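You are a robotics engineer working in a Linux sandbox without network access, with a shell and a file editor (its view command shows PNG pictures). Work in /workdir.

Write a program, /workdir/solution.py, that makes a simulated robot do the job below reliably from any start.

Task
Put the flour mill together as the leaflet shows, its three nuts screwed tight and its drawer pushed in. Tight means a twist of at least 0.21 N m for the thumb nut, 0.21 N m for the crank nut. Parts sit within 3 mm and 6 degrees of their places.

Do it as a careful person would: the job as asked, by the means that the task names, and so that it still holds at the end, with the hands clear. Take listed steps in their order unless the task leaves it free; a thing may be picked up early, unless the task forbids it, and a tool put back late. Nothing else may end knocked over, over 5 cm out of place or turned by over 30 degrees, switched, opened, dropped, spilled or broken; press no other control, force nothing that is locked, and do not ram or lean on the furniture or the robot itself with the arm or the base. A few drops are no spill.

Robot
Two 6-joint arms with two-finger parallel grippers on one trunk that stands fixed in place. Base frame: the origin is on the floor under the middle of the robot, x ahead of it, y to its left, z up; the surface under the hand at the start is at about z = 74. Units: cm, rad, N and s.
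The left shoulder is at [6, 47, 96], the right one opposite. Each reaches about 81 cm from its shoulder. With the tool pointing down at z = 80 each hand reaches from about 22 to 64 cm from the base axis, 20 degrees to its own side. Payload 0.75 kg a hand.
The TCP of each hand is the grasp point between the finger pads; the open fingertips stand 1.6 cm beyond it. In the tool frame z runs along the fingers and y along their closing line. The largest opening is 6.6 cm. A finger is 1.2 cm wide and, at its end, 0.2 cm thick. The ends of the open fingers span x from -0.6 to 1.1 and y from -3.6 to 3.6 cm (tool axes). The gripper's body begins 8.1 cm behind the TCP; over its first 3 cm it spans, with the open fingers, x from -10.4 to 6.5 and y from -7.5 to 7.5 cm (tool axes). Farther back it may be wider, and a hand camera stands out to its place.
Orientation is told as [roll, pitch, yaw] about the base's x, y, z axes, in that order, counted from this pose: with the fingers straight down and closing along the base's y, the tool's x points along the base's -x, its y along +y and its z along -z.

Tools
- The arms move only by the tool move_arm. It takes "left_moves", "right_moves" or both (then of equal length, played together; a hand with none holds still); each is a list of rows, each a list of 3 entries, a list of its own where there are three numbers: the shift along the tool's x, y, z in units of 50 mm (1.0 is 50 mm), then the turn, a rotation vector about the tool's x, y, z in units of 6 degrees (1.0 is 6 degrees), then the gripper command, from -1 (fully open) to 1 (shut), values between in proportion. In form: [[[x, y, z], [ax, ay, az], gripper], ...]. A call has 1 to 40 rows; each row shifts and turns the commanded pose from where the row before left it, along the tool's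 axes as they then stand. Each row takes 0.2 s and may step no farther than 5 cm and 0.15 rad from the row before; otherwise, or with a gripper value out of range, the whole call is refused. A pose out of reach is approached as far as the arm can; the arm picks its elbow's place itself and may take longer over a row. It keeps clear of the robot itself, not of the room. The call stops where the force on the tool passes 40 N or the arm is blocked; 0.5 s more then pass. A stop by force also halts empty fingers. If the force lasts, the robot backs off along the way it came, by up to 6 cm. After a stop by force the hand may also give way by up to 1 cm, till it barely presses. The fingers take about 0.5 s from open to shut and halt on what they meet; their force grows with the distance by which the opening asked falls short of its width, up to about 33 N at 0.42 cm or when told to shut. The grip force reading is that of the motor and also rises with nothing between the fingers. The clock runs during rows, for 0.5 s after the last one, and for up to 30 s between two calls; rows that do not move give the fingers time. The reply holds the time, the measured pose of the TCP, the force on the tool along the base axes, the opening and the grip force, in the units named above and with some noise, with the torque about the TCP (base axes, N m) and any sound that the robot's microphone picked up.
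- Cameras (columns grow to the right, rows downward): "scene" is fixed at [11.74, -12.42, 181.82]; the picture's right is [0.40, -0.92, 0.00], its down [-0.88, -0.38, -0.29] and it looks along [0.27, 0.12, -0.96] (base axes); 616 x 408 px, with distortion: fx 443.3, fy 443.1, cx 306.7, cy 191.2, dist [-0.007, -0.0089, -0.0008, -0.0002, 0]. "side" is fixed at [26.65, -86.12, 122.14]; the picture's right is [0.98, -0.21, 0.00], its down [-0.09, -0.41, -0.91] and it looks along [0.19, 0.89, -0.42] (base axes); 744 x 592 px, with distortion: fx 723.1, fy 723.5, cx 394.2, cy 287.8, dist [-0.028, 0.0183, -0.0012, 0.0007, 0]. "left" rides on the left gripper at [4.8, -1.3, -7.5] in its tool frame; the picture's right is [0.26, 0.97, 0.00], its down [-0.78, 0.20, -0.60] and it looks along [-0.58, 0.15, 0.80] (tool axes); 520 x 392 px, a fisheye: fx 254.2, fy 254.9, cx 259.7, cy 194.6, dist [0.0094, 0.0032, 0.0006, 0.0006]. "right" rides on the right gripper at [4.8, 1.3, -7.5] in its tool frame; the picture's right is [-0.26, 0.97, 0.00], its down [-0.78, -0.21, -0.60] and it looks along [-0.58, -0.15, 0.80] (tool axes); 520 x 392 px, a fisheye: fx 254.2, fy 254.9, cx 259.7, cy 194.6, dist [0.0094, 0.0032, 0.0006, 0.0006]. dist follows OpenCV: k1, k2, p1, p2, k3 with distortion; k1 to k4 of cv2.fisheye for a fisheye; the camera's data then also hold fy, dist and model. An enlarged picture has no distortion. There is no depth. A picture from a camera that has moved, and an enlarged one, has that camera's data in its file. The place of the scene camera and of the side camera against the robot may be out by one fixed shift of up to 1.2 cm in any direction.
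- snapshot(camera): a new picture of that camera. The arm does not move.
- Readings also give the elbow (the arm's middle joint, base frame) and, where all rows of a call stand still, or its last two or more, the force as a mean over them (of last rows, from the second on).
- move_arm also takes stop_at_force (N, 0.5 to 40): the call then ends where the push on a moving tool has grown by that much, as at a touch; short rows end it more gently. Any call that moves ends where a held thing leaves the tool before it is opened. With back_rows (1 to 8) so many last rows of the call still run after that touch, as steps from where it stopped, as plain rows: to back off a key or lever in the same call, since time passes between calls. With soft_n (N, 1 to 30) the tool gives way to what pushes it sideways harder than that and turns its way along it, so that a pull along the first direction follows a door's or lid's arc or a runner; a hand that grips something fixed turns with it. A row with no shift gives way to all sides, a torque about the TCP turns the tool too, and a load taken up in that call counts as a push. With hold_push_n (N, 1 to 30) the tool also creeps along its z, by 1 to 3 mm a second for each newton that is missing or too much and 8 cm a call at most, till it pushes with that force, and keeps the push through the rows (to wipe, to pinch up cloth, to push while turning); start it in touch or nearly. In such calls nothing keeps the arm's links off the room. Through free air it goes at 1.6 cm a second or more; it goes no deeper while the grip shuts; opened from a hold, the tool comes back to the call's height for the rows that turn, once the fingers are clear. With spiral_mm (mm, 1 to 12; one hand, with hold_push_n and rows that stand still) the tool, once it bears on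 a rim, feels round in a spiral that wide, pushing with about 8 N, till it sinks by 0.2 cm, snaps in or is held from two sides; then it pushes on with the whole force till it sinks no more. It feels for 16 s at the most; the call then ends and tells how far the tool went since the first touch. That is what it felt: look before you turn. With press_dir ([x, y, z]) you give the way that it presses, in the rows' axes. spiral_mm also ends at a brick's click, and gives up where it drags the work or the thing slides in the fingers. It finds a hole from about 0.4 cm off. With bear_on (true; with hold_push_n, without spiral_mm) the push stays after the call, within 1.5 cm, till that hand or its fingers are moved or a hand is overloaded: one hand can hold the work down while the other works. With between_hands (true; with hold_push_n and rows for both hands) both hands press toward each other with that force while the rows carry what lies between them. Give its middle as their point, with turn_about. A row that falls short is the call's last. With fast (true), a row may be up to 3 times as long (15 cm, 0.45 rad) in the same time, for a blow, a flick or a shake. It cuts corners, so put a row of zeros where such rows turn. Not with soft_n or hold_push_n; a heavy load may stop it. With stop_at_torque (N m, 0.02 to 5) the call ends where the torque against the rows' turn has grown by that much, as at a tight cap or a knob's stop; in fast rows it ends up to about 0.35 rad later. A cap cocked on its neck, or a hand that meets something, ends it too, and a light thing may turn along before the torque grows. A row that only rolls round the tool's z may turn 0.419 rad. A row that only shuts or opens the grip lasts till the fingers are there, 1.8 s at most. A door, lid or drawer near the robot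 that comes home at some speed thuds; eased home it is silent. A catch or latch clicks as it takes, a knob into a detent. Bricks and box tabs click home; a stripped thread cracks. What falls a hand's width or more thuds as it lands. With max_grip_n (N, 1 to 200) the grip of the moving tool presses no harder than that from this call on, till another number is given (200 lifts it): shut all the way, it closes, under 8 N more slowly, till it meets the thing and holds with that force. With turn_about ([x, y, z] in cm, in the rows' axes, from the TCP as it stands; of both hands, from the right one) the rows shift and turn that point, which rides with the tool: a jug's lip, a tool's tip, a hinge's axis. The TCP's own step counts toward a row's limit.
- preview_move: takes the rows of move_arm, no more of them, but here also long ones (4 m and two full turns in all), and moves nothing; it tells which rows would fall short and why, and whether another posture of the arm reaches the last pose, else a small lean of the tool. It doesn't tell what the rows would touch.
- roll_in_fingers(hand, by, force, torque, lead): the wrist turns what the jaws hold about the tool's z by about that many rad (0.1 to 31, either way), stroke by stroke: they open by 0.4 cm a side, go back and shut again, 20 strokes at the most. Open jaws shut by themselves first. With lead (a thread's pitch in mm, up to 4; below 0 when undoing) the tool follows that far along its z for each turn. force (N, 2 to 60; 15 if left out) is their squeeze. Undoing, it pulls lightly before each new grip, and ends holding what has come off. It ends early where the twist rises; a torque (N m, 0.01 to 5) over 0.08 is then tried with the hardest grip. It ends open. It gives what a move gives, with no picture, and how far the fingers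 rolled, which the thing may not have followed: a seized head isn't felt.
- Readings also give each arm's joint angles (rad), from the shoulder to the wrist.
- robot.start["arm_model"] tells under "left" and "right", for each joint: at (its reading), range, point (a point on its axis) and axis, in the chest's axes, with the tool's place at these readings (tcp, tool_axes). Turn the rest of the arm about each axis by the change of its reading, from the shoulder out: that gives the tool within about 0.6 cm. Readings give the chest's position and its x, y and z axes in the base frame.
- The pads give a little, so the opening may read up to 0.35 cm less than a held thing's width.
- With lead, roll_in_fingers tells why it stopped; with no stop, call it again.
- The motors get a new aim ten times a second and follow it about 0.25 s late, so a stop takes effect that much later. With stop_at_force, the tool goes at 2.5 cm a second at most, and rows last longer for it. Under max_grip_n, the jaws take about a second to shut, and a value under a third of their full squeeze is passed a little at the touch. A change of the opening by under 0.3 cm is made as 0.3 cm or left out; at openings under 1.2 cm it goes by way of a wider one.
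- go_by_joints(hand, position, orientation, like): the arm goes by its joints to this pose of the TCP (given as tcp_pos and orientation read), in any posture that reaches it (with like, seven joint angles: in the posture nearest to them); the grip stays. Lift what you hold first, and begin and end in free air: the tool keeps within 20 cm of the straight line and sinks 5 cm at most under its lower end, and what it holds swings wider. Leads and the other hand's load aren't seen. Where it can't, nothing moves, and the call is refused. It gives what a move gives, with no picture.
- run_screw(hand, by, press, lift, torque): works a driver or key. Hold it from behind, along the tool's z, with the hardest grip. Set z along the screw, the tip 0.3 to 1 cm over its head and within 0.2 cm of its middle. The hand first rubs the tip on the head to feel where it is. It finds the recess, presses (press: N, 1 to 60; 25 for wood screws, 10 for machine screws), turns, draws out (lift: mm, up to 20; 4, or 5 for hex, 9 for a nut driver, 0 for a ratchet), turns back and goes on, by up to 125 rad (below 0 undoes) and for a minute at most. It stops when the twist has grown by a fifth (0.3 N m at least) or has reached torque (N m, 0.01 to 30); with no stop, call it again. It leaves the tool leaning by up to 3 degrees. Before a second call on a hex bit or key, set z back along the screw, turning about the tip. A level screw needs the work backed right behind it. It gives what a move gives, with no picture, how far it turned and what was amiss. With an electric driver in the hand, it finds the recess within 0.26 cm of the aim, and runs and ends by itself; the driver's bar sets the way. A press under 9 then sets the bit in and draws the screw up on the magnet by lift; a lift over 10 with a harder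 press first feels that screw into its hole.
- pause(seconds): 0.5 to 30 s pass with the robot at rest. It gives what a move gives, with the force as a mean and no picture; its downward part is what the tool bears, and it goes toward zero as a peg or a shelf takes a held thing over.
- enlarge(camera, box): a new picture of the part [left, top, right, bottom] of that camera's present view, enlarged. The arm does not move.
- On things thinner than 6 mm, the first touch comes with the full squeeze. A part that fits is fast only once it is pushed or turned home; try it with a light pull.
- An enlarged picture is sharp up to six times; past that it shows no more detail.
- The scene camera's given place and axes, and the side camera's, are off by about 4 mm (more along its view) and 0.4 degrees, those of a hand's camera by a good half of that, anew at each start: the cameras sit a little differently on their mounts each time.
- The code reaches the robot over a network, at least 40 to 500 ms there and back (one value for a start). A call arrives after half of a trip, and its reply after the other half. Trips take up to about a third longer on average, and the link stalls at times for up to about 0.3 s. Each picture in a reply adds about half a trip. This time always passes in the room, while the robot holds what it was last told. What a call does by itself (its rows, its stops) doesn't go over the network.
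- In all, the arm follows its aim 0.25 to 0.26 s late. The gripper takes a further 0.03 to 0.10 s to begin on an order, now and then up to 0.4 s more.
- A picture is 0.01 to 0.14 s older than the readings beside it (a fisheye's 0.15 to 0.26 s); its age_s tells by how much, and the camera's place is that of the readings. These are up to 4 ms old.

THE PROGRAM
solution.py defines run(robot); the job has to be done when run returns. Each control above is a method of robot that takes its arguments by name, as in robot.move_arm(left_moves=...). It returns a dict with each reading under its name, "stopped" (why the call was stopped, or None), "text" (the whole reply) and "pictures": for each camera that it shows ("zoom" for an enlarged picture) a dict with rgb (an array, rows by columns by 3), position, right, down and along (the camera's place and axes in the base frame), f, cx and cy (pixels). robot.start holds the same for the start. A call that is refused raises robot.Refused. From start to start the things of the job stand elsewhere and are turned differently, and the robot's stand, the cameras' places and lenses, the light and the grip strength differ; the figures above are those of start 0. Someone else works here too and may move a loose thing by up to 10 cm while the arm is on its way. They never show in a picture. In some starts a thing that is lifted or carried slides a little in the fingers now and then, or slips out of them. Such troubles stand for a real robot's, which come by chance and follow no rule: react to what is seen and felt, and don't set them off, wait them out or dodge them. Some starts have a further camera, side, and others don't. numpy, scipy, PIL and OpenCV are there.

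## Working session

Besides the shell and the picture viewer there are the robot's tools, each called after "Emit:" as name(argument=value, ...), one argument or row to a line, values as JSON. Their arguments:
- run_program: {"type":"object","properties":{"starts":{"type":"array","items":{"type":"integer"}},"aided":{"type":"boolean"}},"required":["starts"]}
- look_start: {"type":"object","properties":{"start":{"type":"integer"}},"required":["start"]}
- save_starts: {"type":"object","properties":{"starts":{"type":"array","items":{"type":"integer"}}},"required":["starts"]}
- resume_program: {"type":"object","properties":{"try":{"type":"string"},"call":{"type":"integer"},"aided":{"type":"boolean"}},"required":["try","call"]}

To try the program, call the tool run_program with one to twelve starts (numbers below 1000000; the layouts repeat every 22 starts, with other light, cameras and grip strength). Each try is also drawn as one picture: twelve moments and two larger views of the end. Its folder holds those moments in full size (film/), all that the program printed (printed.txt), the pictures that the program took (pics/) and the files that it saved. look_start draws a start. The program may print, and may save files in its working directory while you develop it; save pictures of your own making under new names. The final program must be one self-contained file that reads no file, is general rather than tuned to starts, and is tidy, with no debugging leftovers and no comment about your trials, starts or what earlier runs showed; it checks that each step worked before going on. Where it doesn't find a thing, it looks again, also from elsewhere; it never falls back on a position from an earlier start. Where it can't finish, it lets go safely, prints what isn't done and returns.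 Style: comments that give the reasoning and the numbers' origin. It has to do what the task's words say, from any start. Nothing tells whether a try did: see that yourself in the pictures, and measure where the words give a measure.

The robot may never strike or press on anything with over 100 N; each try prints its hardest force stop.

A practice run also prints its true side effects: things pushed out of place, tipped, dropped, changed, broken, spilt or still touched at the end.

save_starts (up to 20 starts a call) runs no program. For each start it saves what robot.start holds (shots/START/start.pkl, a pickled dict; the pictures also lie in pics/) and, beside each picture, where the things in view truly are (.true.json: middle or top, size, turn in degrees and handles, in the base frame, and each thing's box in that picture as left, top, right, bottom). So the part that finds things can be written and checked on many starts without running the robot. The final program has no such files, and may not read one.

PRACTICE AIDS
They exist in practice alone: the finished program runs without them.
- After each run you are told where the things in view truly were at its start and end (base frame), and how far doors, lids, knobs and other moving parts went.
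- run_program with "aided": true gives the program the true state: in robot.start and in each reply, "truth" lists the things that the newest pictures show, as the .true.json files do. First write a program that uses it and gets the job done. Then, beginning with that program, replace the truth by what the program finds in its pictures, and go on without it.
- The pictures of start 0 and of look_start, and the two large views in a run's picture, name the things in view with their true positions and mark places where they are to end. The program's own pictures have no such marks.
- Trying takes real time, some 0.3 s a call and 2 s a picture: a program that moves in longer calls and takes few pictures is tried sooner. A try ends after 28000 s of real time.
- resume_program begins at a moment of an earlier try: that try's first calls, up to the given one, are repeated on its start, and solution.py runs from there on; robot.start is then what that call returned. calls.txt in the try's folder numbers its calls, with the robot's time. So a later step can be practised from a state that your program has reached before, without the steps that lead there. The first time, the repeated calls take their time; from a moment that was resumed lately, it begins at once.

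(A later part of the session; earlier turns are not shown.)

```bash
cd /workdir; ls -la . src dev; wc -l src/*.py; cat src/10_math.py src/20_mesh.py
```

```text
.:
total 36
drwxr-xr-x  8 agent agent 4096 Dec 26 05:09 .
drwxr-xr-x 22 root  root  4096 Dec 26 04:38 ..
drwxr-xr-x  3 agent agent 4096 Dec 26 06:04 dev
drwxr-xr-x  2 agent agent 4096 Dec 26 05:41 pics
drwxr-xr-x 27 agent agent 4096 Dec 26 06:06 runs
drwxr-xr-x 42 agent agent 4096 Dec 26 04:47 shots
-rw-r--r--  1 agent agent 1104 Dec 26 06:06 solution.py
drwxr-xr-x  2 agent agent 4096 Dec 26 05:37 src
drwxr-xr-x  3 agent agent 4096 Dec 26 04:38 start0

dev:
total 104
drwxr-xr-x 3 agent agent 4096 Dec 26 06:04 .
drwxr-xr-x 8 agent agent 4096 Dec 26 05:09 ..
drwxr-xr-x 2 agent agent 4096 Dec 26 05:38 __pycache__
-rw-r--r-- 1 agent agent  519 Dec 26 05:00 an1.py
-rw-r--r-- 1 agent agent  504 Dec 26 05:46 an2.py
-rw-r--r-- 1 agent agent  561 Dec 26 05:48 an3.py
-rw-r--r-- 1 agent agent  763 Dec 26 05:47 an4.py
-rw-r--r-- 1 agent agent  562 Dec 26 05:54 an5.py
-rw-r--r-- 1 agent agent  576 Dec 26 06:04 an6.py
-rw-r--r-- 1 agent agent 3737 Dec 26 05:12 cad.json
-rw-r--r-- 1 agent agent 6562 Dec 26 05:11 cad.py
-rw-r--r-- 1 agent agent  809 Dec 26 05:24 finger.json
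-rw-r--r-- 1 agent agent 4634 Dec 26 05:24 finger.py
-rw-r--r-- 1 agent agent 3946 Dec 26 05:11 fitcad.py
-rw-r--r-- 1 agent agent 3515 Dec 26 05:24 hid.py
-rw-r--r-- 1 agent agent 1882 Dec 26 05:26 hid2.py
-rw-r--r-- 1 agent agent 4648 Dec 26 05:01 kin0.py
-rw-r--r-- 1 agent agent 4112 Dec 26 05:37 lib.py
-rw-r--r-- 1 agent agent  779 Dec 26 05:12 meas.py
-rw-r--r-- 1 agent agent  592 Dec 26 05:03 mont.py
-rw-r--r-- 1 agent agent  859 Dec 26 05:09 ov1.py
-rw-r--r-- 1 agent agent 3665 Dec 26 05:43 test_insert1.py

src:
total 84
drwxr-xr-x 2 agent agent  4096 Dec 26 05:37 .
drwxr-xr-x 8 agent agent  4096 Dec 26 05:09 ..
-rw-r--r-- 1 agent agent  3518 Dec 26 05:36 10_math.py
-rw-r--r-- 1 agent agent  5151 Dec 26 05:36 20_mesh.py
-rw-r--r-- 1 agent agent  9991 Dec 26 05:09 30_vision.py
-rw-r--r-- 1 agent agent  6712 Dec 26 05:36 40_shapes.py
-rw-r--r-- 1 agent agent  3252 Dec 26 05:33 45_belief.py
-rw-r--r-- 1 agent agent 12654 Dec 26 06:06 50_arm.py
-rw-r--r-- 1 agent agent  9758 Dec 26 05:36 60_world.py
-rw-r--r-- 1 agent agent  4796 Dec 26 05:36 70_paths.py
-rw-r--r-- 1 agent agent  3618 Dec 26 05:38 75_parts.py
  134 src/10_math.py
  109 src/20_mesh.py
  188 src/30_vision.py
  148 src/40_shapes.py
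   81 src/45_belief.py
  276 src/50_arm.py
  187 src/60_world.py
  103 src/70_paths.py
   77 src/75_parts.py
 1303 total
import collections
import functools
import itertools
import math

import cv2
import numpy as np
from scipy.spatial import ConvexHull, cKDTree

# ---------------------------------------------------------------------------
# Poses: 4 x 4 matrices, in cm and rad
# ---------------------------------------------------------------------------

DEG = math.pi / 180
UP = np.array([0.0, 0.0, 1.0])
FINGERS_DOWN = np.diag([-1.0, 1.0, -1.0])  # the tool's axes at roll = pitch = yaw = 0
TABLE = 74.0                               # the table top's height, from the task


def norm(v):
    return float(np.linalg.norm(v))


def unit(v):
    v = np.asarray(v, float)
    return v / np.maximum(np.linalg.norm(v, axis=-1, keepdims=True), 1e-12)


def wrap(angle, period=2 * math.pi):
    return (angle + period / 2) % period - period / 2


def rot(vector):
    return cv2.Rodrigues(np.asarray(vector, float))[0]


def rot_vector(R):
    sine = np.array([R[2, 1] - R[1, 2], R[0, 2] - R[2, 0], R[1, 0] - R[0, 1]]) / 2
    cosine = (R[0, 0] + R[1, 1] + R[2, 2] - 1) / 2
    if cosine < -0.9:
        return cv2.Rodrigues(np.ascontiguousarray(R[:3, :3]))[0].ravel()
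    size = norm(sine)
    return sine if size < 1e-9 else sine * (math.atan2(size, cosine) / size)


def pose(place=(0, 0, 0), R=None):
    T = np.eye(4)
    T[:3, 3] = place
    if R is not None:
        T[:3, :3] = R
    return T


def flat(x, y, z, yaw=0.0):
    """The pose of something that stands upright."""
    return pose((x, y, z), rot((0, 0, yaw)))


def inverse(T):
    return pose(-T[:3, :3].T @ T[:3, 3], T[:3, :3].T)


def twist(six):
    """Shift and rotation vector as a pose."""
    return pose(six[:3], rot(six[3:]))


def untwist(T):
    return np.concatenate([T[:3, 3], rot_vector(T)])


def apply(T, points):
    return np.asarray(points, float) @ T[:3, :3].T + T[:3, 3]


def shifted(T, by):
    return pose(T[:3, 3] + by, T[:3, :3])


def between(A, B, share):
    """The pose that lies this share of the straight way from A to B."""
    turn = rot_vector(A[:3, :3].T @ B[:3, :3])
    return pose(A[:3, 3] + share * (B[:3, 3] - A[:3, 3]), A[:3, :3] @ rot(share * turn))


def yaw_of(T):
    return math.atan2(T[1, 0] - T[0, 1], T[0, 0] + T[1, 1])


def lean_of(T):
    return math.acos(min(1.0, max(-1.0, T[2, 2])))


def tool_axes(heading, tilt, roll=0.0):
    """Fingers down, then swung out by `tilt` toward `heading`; they close level."""
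    return rot((0, 0, heading)) @ rot((0, -tilt, 0)) @ FINGERS_DOWN @ rot((0, 0, roll))


def from_rpy(rpy):
    return rot((0, 0, rpy[2])) @ rot((0, rpy[1], 0)) @ rot((rpy[0], 0, 0)) @ FINGERS_DOWN


def to_rpy(R):
    R = R[:3, :3] @ FINGERS_DOWN
    return [math.atan2(R[2, 1], R[2, 2]), -math.asin(min(1.0, max(-1.0, R[2, 0]))),
            math.atan2(R[1, 0], R[0, 0])]



def adjoint(T):
    """Takes a twist in a child's axes to its parent's, T being the child's pose there."""
    (x, y, z), R = T[:3, 3], T[:3, :3]
    A = np.zeros((6, 6))
    A[:3, :3] = A[3:, 3:] = R
    A[:3, 3:] = np.array([[0, -z, y], [z, 0, -x], [-y, x, 0]]) @ R
    return A


def spun(T, angle):
    """The pose turned about its own z."""
    return T @ flat(0, 0, 0, angle)


def raised(T, by):
    return shifted(T, by * UP)


def sigmas(shift, turn):
    """Six standard deviations; each half is given as one number or three, the turns in degrees."""
    return np.concatenate([np.broadcast_to(shift, 3), np.broadcast_to(turn, 3) * DEG])


class Trouble(Exception):
    """A step cannot go on as it was planned."""

# ---------------------------------------------------------------------------
# Meshes: what a thing hides, and which of its edges a camera can see
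# ---------------------------------------------------------------------------

def circle(radius, x=0.0, y=0.0, n=32):
    """A polygon with the circle's mean radius, so that its outline has no bias."""
    a = np.arange(n) * 2 * math.pi / n
    radius = radius * (1 + math.pi ** 2 / (3 * n * n))
    return np.c_[x + radius * np.cos(a), y + radius * np.sin(a)]


def rectangle(width, depth, corner=0.0, x=0.0, y=0.0):
    points = []
    for k, (sx, sy) in enumerate(((1, 1), (-1, 1), (-1, -1), (1, -1))):
        for a in (k + np.linspace(0, 1, 5 if corner else 1)) * math.pi / 2:
            points.append((x + sx * (width / 2 - corner) + corner * math.cos(a),
                           y + sy * (depth / 2 - corner) + corner * math.sin(a)))
    return np.array(points)


def at_height(outline, z):
    return np.c_[outline, np.full(len(outline), float(z))]


class Mesh:
    """Triangles, and edges with the normals of the two faces that meet there."""

    def __init__(self):
        self.triangles = np.zeros((0, 3, 3))
        self.edges = np.zeros((0, 4, 3))   # start, end, normal, normal
        self.crease = np.zeros(0, bool)    # shows also where it is not part of the outline

    def _add_edges(self, a, b, n0, n1, crease):
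        keep = np.linalg.norm(a - b, axis=-1) > 1e-6
        self.edges = np.concatenate([self.edges, np.stack([a, b, n0, n1], -2)[keep]])
        self.crease = np.concatenate([self.crease, np.broadcast_to(crease, keep.shape)[keep]])

    def loft(self, rings, place=None, creases=True, edges=True):
        """A skin over counter-clockwise rings, listed from the underside up and over the top."""
        P = np.array(rings, float)
        if place is not None:
            P = apply(place, P)
        Q = np.roll(P, -1, 1)
        normal = unit(np.cross(Q[1:] - P[:-1], P[1:] - Q[:-1]))
        new = np.concatenate([np.stack([P[:-1], Q[:-1], Q[1:]], 2).reshape(-1, 3, 3),
                              np.stack([P[:-1], Q[1:], P[1:]], 2).reshape(-1, 3, 3)])
        area = np.linalg.norm(np.cross(new[:, 1] - new[:, 0], new[:, 2] - new[:, 0]), axis=1)
        self.triangles = np.concatenate([self.triangles, new[area > 1e-8]])
        if edges:
            for a, b, n0, n1 in ((P[1:-1], Q[1:-1], normal[:-1], normal[1:]),
                                 (P[:-1], P[1:], np.roll(normal, 1, 1), normal)):
                sharp = (n0 * n1).sum(-1) < math.cos(32 * DEG)
                self._add_edges(a, b, n0, n1, sharp & creases)
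        return self

    def lathe(self, profile, x=0.0, y=0.0, n=32, **how):
        """A turned part from its (radius, height) profile."""
        return self.loft([at_height(circle(r, x, y, n), z) for r, z in profile], **how)

    def prism(self, outline, low, high, bevel=0.0, **how):
        middle = outline.mean(0) + 0 * outline
        levels = [(outline, low), (outline, high)]
        if bevel:
            along = unit(np.roll(outline, -1, 0) - np.roll(outline, 1, 0))
            inner = outline - bevel * np.c_[along[:, 1], -along[:, 0]]
            levels = [(inner, low), (outline, low + bevel), (outline, high - bevel), (inner, high)]
        return self.loft([at_height(*level) for level in [(middle, low)] + levels + [(middle, high)]], **how)

    def lines(self, starts, ends, normal):
        """Edges that lie in a face with this normal."""
        normal = np.tile(np.asarray(normal, float), (len(starts), 1))
        self._add_edges(np.asarray(starts, float), np.asarray(ends, float), normal, normal, True)
        return self

    def mark(self, outline, z):
        """The rim of a hole in a face that looks up."""
        rim = at_height(outline, z)
        return self.lines(rim, np.roll(rim, -1, 0), UP)

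    def hull(self, points):
        """A convex lump that only hides things."""
        points = np.asarray(points, float)
        shell = ConvexHull(points)
        new = points[shell.simplices]
        inward = (np.cross(new[:, 1] - new[:, 0], new[:, 2] - new[:, 0]) * shell.equations[:, :3]).sum(1) < 0
        new[inward] = new[inward][:, ::-1]
        self.triangles = np.concatenate([self.triangles, new])
        return self

    def middle(self):
        return (self.triangles.min((0, 1)) + self.triangles.max((0, 1))) / 2

    def radius(self):
        return float(np.linalg.norm(self.triangles - self.middle, axis=-1).max())

    def cloud(self, spacing=0.6):
        """Points all over the surface, about this far apart."""
        points = []
        for a, b, c in self.triangles:
            n, m = (int(norm(side) / spacing * 1.5) + 2 for side in (b - a, c - a))
            u, v = (g.ravel() for g in np.meshgrid(np.linspace(0, 1, n), np.linspace(0, 1, m)))
            inside = u + v <= 1.001
            points.append(a + np.outer(u[inside], b - a) + np.outer(v[inside], c - a))
        points = np.concatenate(points)
        return points[np.unique(np.round(points / spacing), axis=0, return_index=True)[1]]
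```

```bash
cd /workdir; cat src/30_vision.py src/40_shapes.py
```

```text
# ---------------------------------------------------------------------------
# Pictures: finding a mesh's edges in them
# ---------------------------------------------------------------------------

class Picture:
    """One picture with its lens. Points are given in the camera's own axes."""

    def __init__(self, data):
        self.rgb = np.asarray(data["rgb"])[..., :3]
        self.height, self.width = self.rgb.shape[:2]
        self.f, self.fy = data["f"], data.get("fy", data["f"])
        self.centre = np.array([data["cx"], data["cy"]])
        self.model, self.dist = data.get("model"), data.get("dist")
        u, _, v = np.linalg.svd(np.array([data["right"], data["down"], data["along"]], float).T)
        self.told = pose(data["position"], u @ v)
        # The root evens out the contrast of black and of bright parts.
        self.tone = np.sqrt(self.rgb.astype(np.float32) + 12)
        self._blurred, self._fields = {}, {}

    def project(self, points):
        x, y, z = np.moveaxis(np.asarray(points, float), -1, 0)
        k = self.dist
        if self.model == "fisheye":
            r = np.maximum(np.hypot(x, y), 1e-9)
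            t = np.arctan2(r, z)
            scale = t * (1 + k[0] * t ** 2 + k[1] * t ** 4 + k[2] * t ** 6 + k[3] * t ** 8) / r
            x, y = x * scale, y * scale
        else:
            z = np.maximum(z, 1e-3)
            x, y = x / z, y / z
            if k is not None:
                r2 = np.minimum(x * x + y * y, 1.5)
                g = 1 + k[0] * r2 + k[1] * r2 ** 2 + k[4] * r2 ** 3
                x, y = (x * g + 2 * k[2] * x * y + k[3] * (r2 + 2 * x * x),
                        y * g + k[2] * (r2 + 2 * y * y) + 2 * k[3] * x * y)
        return np.stack([self.f * x, self.fy * y], -1) + self.centre

    def ray(self, pixels):
        pixels = np.asarray(pixels, float)
        aim = pixels
        for _ in range(6):
            x, y = np.moveaxis((aim - self.centre) / (self.f, self.fy), -1, 0)
            if self.model == "fisheye":
                t = np.maximum(np.hypot(x, y), 1e-9)
                ray = np.stack([x * np.sin(t) / t, y * np.sin(t) / t, np.cos(t)], -1)
            else:
                ray = unit(np.stack([x, y, np.ones_like(x)], -1))
            aim = aim + pixels - self.project(ray)
        return ray

    def holds(self, pixels, margin=3):
        inside = ((pixels >= margin) & (pixels <= (self.width - 1 - margin, self.height - 1 - margin))).all(-1)
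        if self.model == "fisheye":  # beyond 64 degrees lies the lens's dark rim
            inside &= np.linalg.norm(pixels - self.centre, axis=-1) < 1.12 * self.f
        return inside

    def blurred(self, sigma):
        if sigma not in self._blurred:
            self._blurred[sigma] = cv2.GaussianBlur(self.tone, (0, 0), sigma)
        return self._blurred[sigma]

    def fields(self, shrink):
        """For eight directions, how clearly an edge runs across each at each pixel (0 to 1)."""
        if shrink not in self._fields:
            size = (self.width // shrink, self.height // shrink)
            small = cv2.resize(self.tone[:size[1] * shrink, :size[0] * shrink], size, interpolation=cv2.INTER_AREA)
            small = cv2.GaussianBlur(small, (0, 0), 0.8)
            gx, gy = cv2.Sobel(small, cv2.CV_32F, 1, 0, scale=1 / 8), cv2.Sobel(small, cv2.CV_32F, 0, 1, scale=1 / 8)
            xx, xy, yy = (gx * gx).mean(2), (gx * gy).mean(2), (gy * gy).mean(2)
            power = xx + yy + 1e-9
            strength = power / (power + 0.01 + 2 * np.median(power))
            layers = []
            for a in np.arange(8) * math.pi / 8:
                share = (xx * math.cos(a) ** 2 + xy * math.sin(2 * a) + yy * math.sin(a) ** 2) / power
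                layer = strength * share ** 6
                # What is as strong all around is texture, not an edge.
                layers.append(cv2.GaussianBlur(layer, (0, 0), 0.7) - 0.7 * cv2.blur(layer, (11, 11)))
            self._fields[shrink] = layers
        return self._fields[shrink]

    def edges_across(self, pixels, normals, reach):
        """Along each normal: the offsets of the picture's edges, and their clearness (0 if none)."""
        stride = max(1.0, reach / 14)
        steps = np.arange(-int(reach / stride) - 2, int(reach / stride) + 3) * stride
        tangents = np.c_[-normals[:, 1], normals[:, 0]]
        grid = (pixels[:, None, None] + steps[None, :, None, None] * normals[:, None, None]
                + (np.arange(-2, 3) * 1.5 * stride ** 0.5)[None, None, :, None] * tangents[:, None, None])
        grid = grid.astype(np.float32).reshape(len(pixels), -1, 2)
        strip = cv2.remap(self.blurred(round(0.7 * stride, 1)), grid, None, cv2.INTER_LINEAR,
                          borderMode=cv2.BORDER_REPLICATE).reshape(len(pixels), len(steps), 5, 3)
        profile = strip.mean(2)
        across = np.linalg.norm(profile[:, 2:] - profile[:, :-2], axis=-1) / 2
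        along = np.linalg.norm(strip[:, 1:-1, 3:].sum(2) - strip[:, 1:-1, :2].sum(2), axis=-1) / 9
        before, here, after = across[:, :-2], across[:, 1:-1], across[:, 2:]
        floor = max(0.05, 2.5 * np.quantile(across, 0.3))
        peak = (here >= before) & (here > after) & (here > floor) & (here > 1.8 * along[:, 1:-1] * stride ** 0.5)
        offsets = steps[2:-2] + stride * 0.5 * (before - after) / np.minimum(before - 2 * here + after, -1e-6)
        return np.where(peak, offsets, 0.0), np.where(peak, here ** 2 / (here ** 2 + 6 * floor ** 2), 0.0)


def hidden(points, triangles, slack=0.12):
    """Which points lie behind one of the triangles; all in the camera's axes."""
    normal = np.cross(triangles[:, 1] - triangles[:, 0], triangles[:, 2] - triangles[:, 0])
    level = (normal * triangles[:, 0]).sum(1)
    facing = (level < 0) & (triangles[:, :, 2].max(1) > 0.5)
    triangles, normal, level = triangles[facing], normal[facing], level[facing]
    result = np.zeros(len(points), bool)
    if not len(points) or not len(triangles):
        return result
    spots = (points[:, :2] / points[:, 2:]).astype(np.float32)
    corners = (triangles[:, :, :2] / np.maximum(triangles[:, :, 2:], 1e-3)).astype(np.float32)
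    low, high = corners.min(1), corners.max(1)
    near = np.flatnonzero((high >= spots.min(0)).all(1) & (low <= spots.max(0)).all(1))
    x, y = spots[:, :1], spots[:, 1:]
    i, j = np.nonzero((x >= low[near, 0]) & (x <= high[near, 0]) & (y >= low[near, 1]) & (y <= high[near, 1]))
    j = near[j]
    sides = np.cross(triangles, np.roll(triangles, -1, 1))
    inside = (np.einsum("nk,nsk->ns", points[i], sides[j]) < 0).all(1)
    i, j = i[inside], j[inside]
    share = level[j] / np.minimum((normal[j] * points[i]).sum(1), -1e-12)
    result[i[(1 - share) * np.linalg.norm(points[i], axis=1) > slack]] = True
    return result


def outline(picture, mesh, T, screens=None, spacing=6.0, most=700, margin=3):
    """Points on the mesh's visible edges, with the edges' directions, in the mesh's own axes.

    T is the mesh's pose in the camera's axes, `screens` are other things' triangles there.
    """
    a, b, n0, n1 = np.moveaxis(mesh.edges, 1, 0)
    sight = unit(inverse(T)[:3, 3] - (a + b) / 2)
    f0, f1 = (n0 * sight).sum(1), (n1 * sight).sum(1)
    shown = (f0 * f1 < 0) | (mesh.crease & (np.minimum(f0, f1) > 0.03))
    a, b = a[shown], b[shown]
    ends = apply(T, np.stack([a, b]))
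    length = np.linalg.norm(unit(ends[0]) - unit(ends[1]), axis=1) * picture.f
    total = np.cumsum(length)
    if not len(total) or total[-1] < spacing:
        return np.zeros((0, 3)), np.zeros((0, 3))
    marks = np.arange(spacing / 2, total[-1], spacing)
    k = np.searchsorted(total, marks)
    points = b[k] + ((total[k] - marks) / length[k])[:, None] * (a[k] - b[k])
    seen = apply(T, points)
    keep = np.flatnonzero((seen[:, 2] > 1.0) & picture.holds(picture.project(seen), margin))
    if len(keep) > 2 * most:
        keep = keep[np.linspace(0, len(keep) - 1, 2 * most).astype(int)]
    own = apply(T, mesh.triangles)
    keep = keep[~hidden(seen[keep], own if screens is None else np.concatenate([own, screens]))]
    return points[keep], unit(b[k] - a[k])[keep]


def in_picture(picture, T, points, directions):
    """The points' pixels, and their edges' normals there."""
    pixels = picture.project(apply(T, points))
    along = unit(picture.project(apply(T, points + 0.01 * directions)) - pixels)
    return pixels, np.c_[-along[:, 1], along[:, 0]]


def slide_scores(picture, pixels, normals, reach, shrink):
    """How well the edges match for each shift of up to `reach` pixels, in steps of `shrink`."""
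    layers = picture.fields(shrink)
    height, width = layers[0].shape
    n = int(reach / shrink) + 1
    scores = np.zeros((2 * n + 1, 2 * n + 1), np.float32)
    kinds = np.round(np.arctan2(normals[:, 1], normals[:, 0]) * 8 / math.pi).astype(int) % 8
    for (x, y), kind in zip(np.round((pixels + 0.5) / shrink - 0.5).astype(int).tolist(), kinds.tolist()):
        x0, x1, y0, y1 = max(x - n, 0), min(x + n + 1, width), max(y - n, 0), min(y + n + 1, height)
        if x0 < x1 and y0 < y1:
            scores[y0 - y + n:y1 - y + n, x0 - x + n:x1 - x + n] += layers[kind][y0:y1, x0:x1]
    return scores / max(len(pixels), 1), np.arange(-n, n + 1) * float(shrink)


def pixel_slopes(picture, T, points, normals):
    """How far each point moves along its normal in the picture for a twist of the mesh."""
    seen = apply(T, points)
    pixels = picture.project(seen)
    slope = np.stack([((picture.project(seen + 1e-3 * T[:3, k]) - pixels) * normals).sum(1)
                      for k in range(3)], 1) / 1e-3
    return np.c_[slope, np.cross(points, slope)]


def snap(offsets, clearness, moved, sigma):
    """For each point the likely offset of its edge in the picture, and how sure that match is."""
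    weights = clearness * np.exp(-0.5 * ((offsets - moved[:, None]) / sigma) ** 2)
    total = weights.sum(1)
    return (weights * offsets).sum(1) / np.maximum(total, 1e-9), total / (total + 0.15)

# ---------------------------------------------------------------------------
# Shapes. The sizes (cm) were measured in enlarged pictures of the kit and of
# the hand. A part's origin is on its axis, at its foot.
# ---------------------------------------------------------------------------

STUD_X, STUD_TOP, PLATE_TOP = 5.6, 19.0, 6.8
CRANK_ARM = 9.55


def base_mesh():
    """The studs stand on the x axis; the drawer's opening faces -y."""
    mesh = Mesh().prism(rectangle(17, 12.4, 0.4), 0, 1.2, bevel=0.12, creases=False)
    mesh.prism(rectangle(15, 11.2, 0.4), 5.8, PLATE_TOP)
    mesh.prism(rectangle(6.1, 0.8, y=4.8), 1.2, 5.8, edges=False)
    for side in (-1, 1):
        mesh.prism(rectangle(3.96, 10.4, x=side * 5.02), 1.2, 5.8)
        mesh.lathe([(0.3, PLATE_TOP), (0.3, STUD_TOP - 0.2), (0.17, STUD_TOP), (0, STUD_TOP)],
                   side * STUD_X, n=20, creases=False)
        mesh.mark(rectangle(1.75, 0.6, y=side * 1.78), PLATE_TOP)
    return mesh.mark(circle(0.83), PLATE_TOP)


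def bushing_mesh():
    return Mesh().lathe([(0.525, 0), (0.72, 0), (0.8, 0.08), (0.8, 1.15), (1.3, 1.15), (1.3, 1.9),
                         (0.525, 1.9), (0.525, 0)])


def spindle_mesh():
    mesh = Mesh().lathe([(0, 0), (0.4, 0), (0.5, 0.1), (0.5, 1.8), (1.0, 1.8), (1.0, 2.3), (0, 2.3)], n=24)
    mesh.prism(rectangle(1.1, 1.1), 2.3, 4.76)
    mesh.lathe([(0.5, 4.76), (0.5, 12.57), (0, 12.57)], n=24)
    mesh.prism(rectangle(0.65, 0.65), 12.57, 14.37)
    return mesh.lathe([(0.29, 14.37), (0.29, 15.3), (0.17, 15.5), (0, 15.5)], n=20, creases=False)


def burr_mesh():
    mesh = Mesh().lathe([(0.7, 0), (2.05, 0), (2.05, 0.5), (1.46, 2.0), (1.2, 2.0)], creases=False)
    mesh.lathe([(1.2, 2.0), (1.2, 3.2), (0.7, 3.2)])
    return mesh.mark(rectangle(1.17, 1.17), 3.2)


def housing_mesh():
    middle, end = 2.72, 1.15
    a = math.acos((middle - end) / STUD_X)
    arcs = [(STUD_X, end, np.linspace(-a, a, 9)), (0, middle, np.linspace(a, math.pi - a, 5))]
    half = np.concatenate([np.c_[x + r * np.cos(t), r * np.sin(t)] for x, r, t in arcs])
    flange = np.concatenate([half, -half])
    bore = 2.25 * unit(flange)
    mesh = Mesh().loft([at_height(*level) for level in ((bore, 0), (flange, 0), (flange, 0.76), (bore, 0.76))])
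    mesh.lathe([(2.9, 0.76), (2.9, 4.6), (2.28, 4.6), (2.28, 0)], n=40)
    for side in (-1, 1):
        mesh.mark(circle(0.37, side * STUD_X, n=20), 0.76)
    return mesh


def hopper_mesh():
    return Mesh().lathe([(1.85, 0), (2.2, 0), (2.2, 0.68), (2.68, 0.68), (2.68, 2.3), (4.4, 4.7), (4.4, 5.3),
                         (4.15, 5.3), (4.15, 4.8), (1.85, 1.7), (1.85, 0)], n=48)


def spacer_mesh():
    return Mesh().lathe([(0.35, 0), (0.8, 0), (0.8, 8.8), (0.35, 8.8), (0.35, 0)], n=24)


def bridge_mesh():
    mesh = Mesh().prism(rectangle(13.8, 3, 0.5), 0, 1)
    for x, r in ((-STUD_X, 0.355), (0, 0.83), (STUD_X, 0.355)):
        mesh.mark(circle(r, x, n=24), 1)
    return mesh


def crank_mesh():
    """The hub is at the origin, the knob on the x axis."""
    mesh = Mesh().lathe([(0, 0), (1.08, 0), (1.08, 1.8), (0, 1.8)]).mark(rectangle(0.72, 0.72), 1.8)
    mesh.prism(rectangle(CRANK_ARM - 1.2, 1.3, x=CRANK_ARM / 2 + 0.1), 1.15, 1.69)
    mesh.lathe([(0, 0), (0.875, 0), (0.875, 1.8), (0, 1.8)], CRANK_ARM, n=24)
    return mesh.lathe([(0.65, 1.8), (0.93, 3.04), (1.3, 4.03), (1.3, 5.14), (1.09, 5.41), (0.65, 5.8), (0, 5.8)],
                      CRANK_ARM, n=24, creases=False)


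def thumb_nut_mesh():
    return Mesh().lathe([(0.33, 0), (0.77, 0), (0.77, 0.5), (1.4, 0.5), (1.4, 1.42), (1.32, 1.5),
                         (0.41, 1.5), (0.33, 1.42), (0.33, 0)])


def crank_nut_mesh():
    a = np.arange(48) * 2 * math.pi / 48
    star = (1.5 - 0.058 * (1 - np.cos(8 * a)))[:, None] * np.c_[np.cos(a), np.sin(a)]
    mesh = Mesh().lathe([(0, 0), (0.885, 0), (0.885, 1.38)])
    return mesh.loft([at_height(star * k, z) for k, z in
                      ((0, 1.38), (1, 1.38), (1, 2.4), (0.92, 2.52), (0.35, 2.7), (0, 2.7))], creases=False)


def drawer_mesh():
    """The knob points along -y; the origin is under the middle of the whole length."""
    outer, inner = rectangle(5.8, 9.09, y=1.505), rectangle(4.86, 8.62, y=1.27)
    mesh = Mesh().loft([at_height(*level) for level in
                        ((0 * outer, 0), (outer, 0), (outer, 4.19), (inner, 4.19), (inner, 0.49), (0 * inner, 0.49))])
    mesh.prism(rectangle(6.8, 0.77, y=-3.425), 0, 4.4)
    return mesh.lathe([(0.48, 0), (0.48, 0.9), (1.0, 1.17), (1.0, 2.22), (0, 2.22)], n=24,
                      place=pose((0, -3.81, 2.4), rot((math.pi / 2, 0, 0))))


def board_mesh():
    return Mesh().prism(rectangle(25, 22, 0.4), 0, 2.0, bevel=0.1, creases=False)


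# A finger's cross sections: z, least x, greatest x, and its back's distance from half the gap.
FINGER = [(-8.1, -1.86, 1.98, 2.58), (-6.0, -1.82, 1.95, 2.56), (-5.75, -2.35, 2.42, 2.56),
          (-5.3, -2.58, 2.69, 2.65), (-4.8, -2.42, 2.76, 2.56), (-4.0, -2.13, 2.01, 2.42),
          (-3.0, -1.77, 1.75, 2.19), (-2.0, -1.415, 1.554, 1.748), (1.554, -0.133, 0.847, 0.185)]
TIP, PAD_X, WIDEST = 1.554, 0.33, 6.6


@functools.lru_cache(40)
def finger_mesh(gap, edges_from=-9.0):
    """Both fingers. Their inner faces fall back by 1 in 10 from the tips and have a three-cornered window."""
    mesh = Mesh()
    for side in (1, -1):
        def face(z):
            return side * (gap / 2 - 0.01 + 0.1 * (TIP - max(z, -6.0)))
        rings = []
        for z, a, b, back in FINGER:
            low, high = sorted((face(z), side * (gap / 2 + back)))
            rings.append(at_height(np.array([(b, high), (a, high), (a, low), (b, low)]), z))
        mesh.loft([0 * rings[0] + rings[0].mean(0)] + rings + [0 * rings[-1] + rings[-1].mean(0)], creases=False)
        mesh.lines([(0.236, face(-0.19), -0.19)] * 2, [(-0.408, face(-2), -2), (0.579, face(-2), -2)], (0, -side, 0))
    keep = mesh.edges[:, :2, 2].min(1) > edges_from
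    mesh.edges, mesh.crease = mesh.edges[keep], mesh.crease[keep]
    return mesh


@functools.lru_cache(40)
def finger_cloud(gap):
    return finger_mesh(gap).cloud(0.45)


def block(xs, ys, zs):
    return [(x, y, z) for x in xs for y in ys for z in zs]


def palm_mesh(camera_y):
    """The rail, the motor, the camera on its stick and the bracket opposite it."""
    return (Mesh().hull(block((-2.6, 2.9), (-7.5, 7.5), (-11, -8.1)))
            .hull(block((-3, 2.5), (-2.6, 2.6), (-20, -11)))
            .hull(block((4.4, 6.6), (camera_y - 1.2, camera_y + 1.2), (-9.3, -6.7)))
            .hull(block((2.9, 4.4), (camera_y - 0.5, camera_y + 0.5), (-9.3, -8.1)))
            .hull(block((-10.6, -6), (-2.4, 2.4), (-14, -8.9)) + block((-3,), (-1.5, 1.5), (-13, -11))))
```

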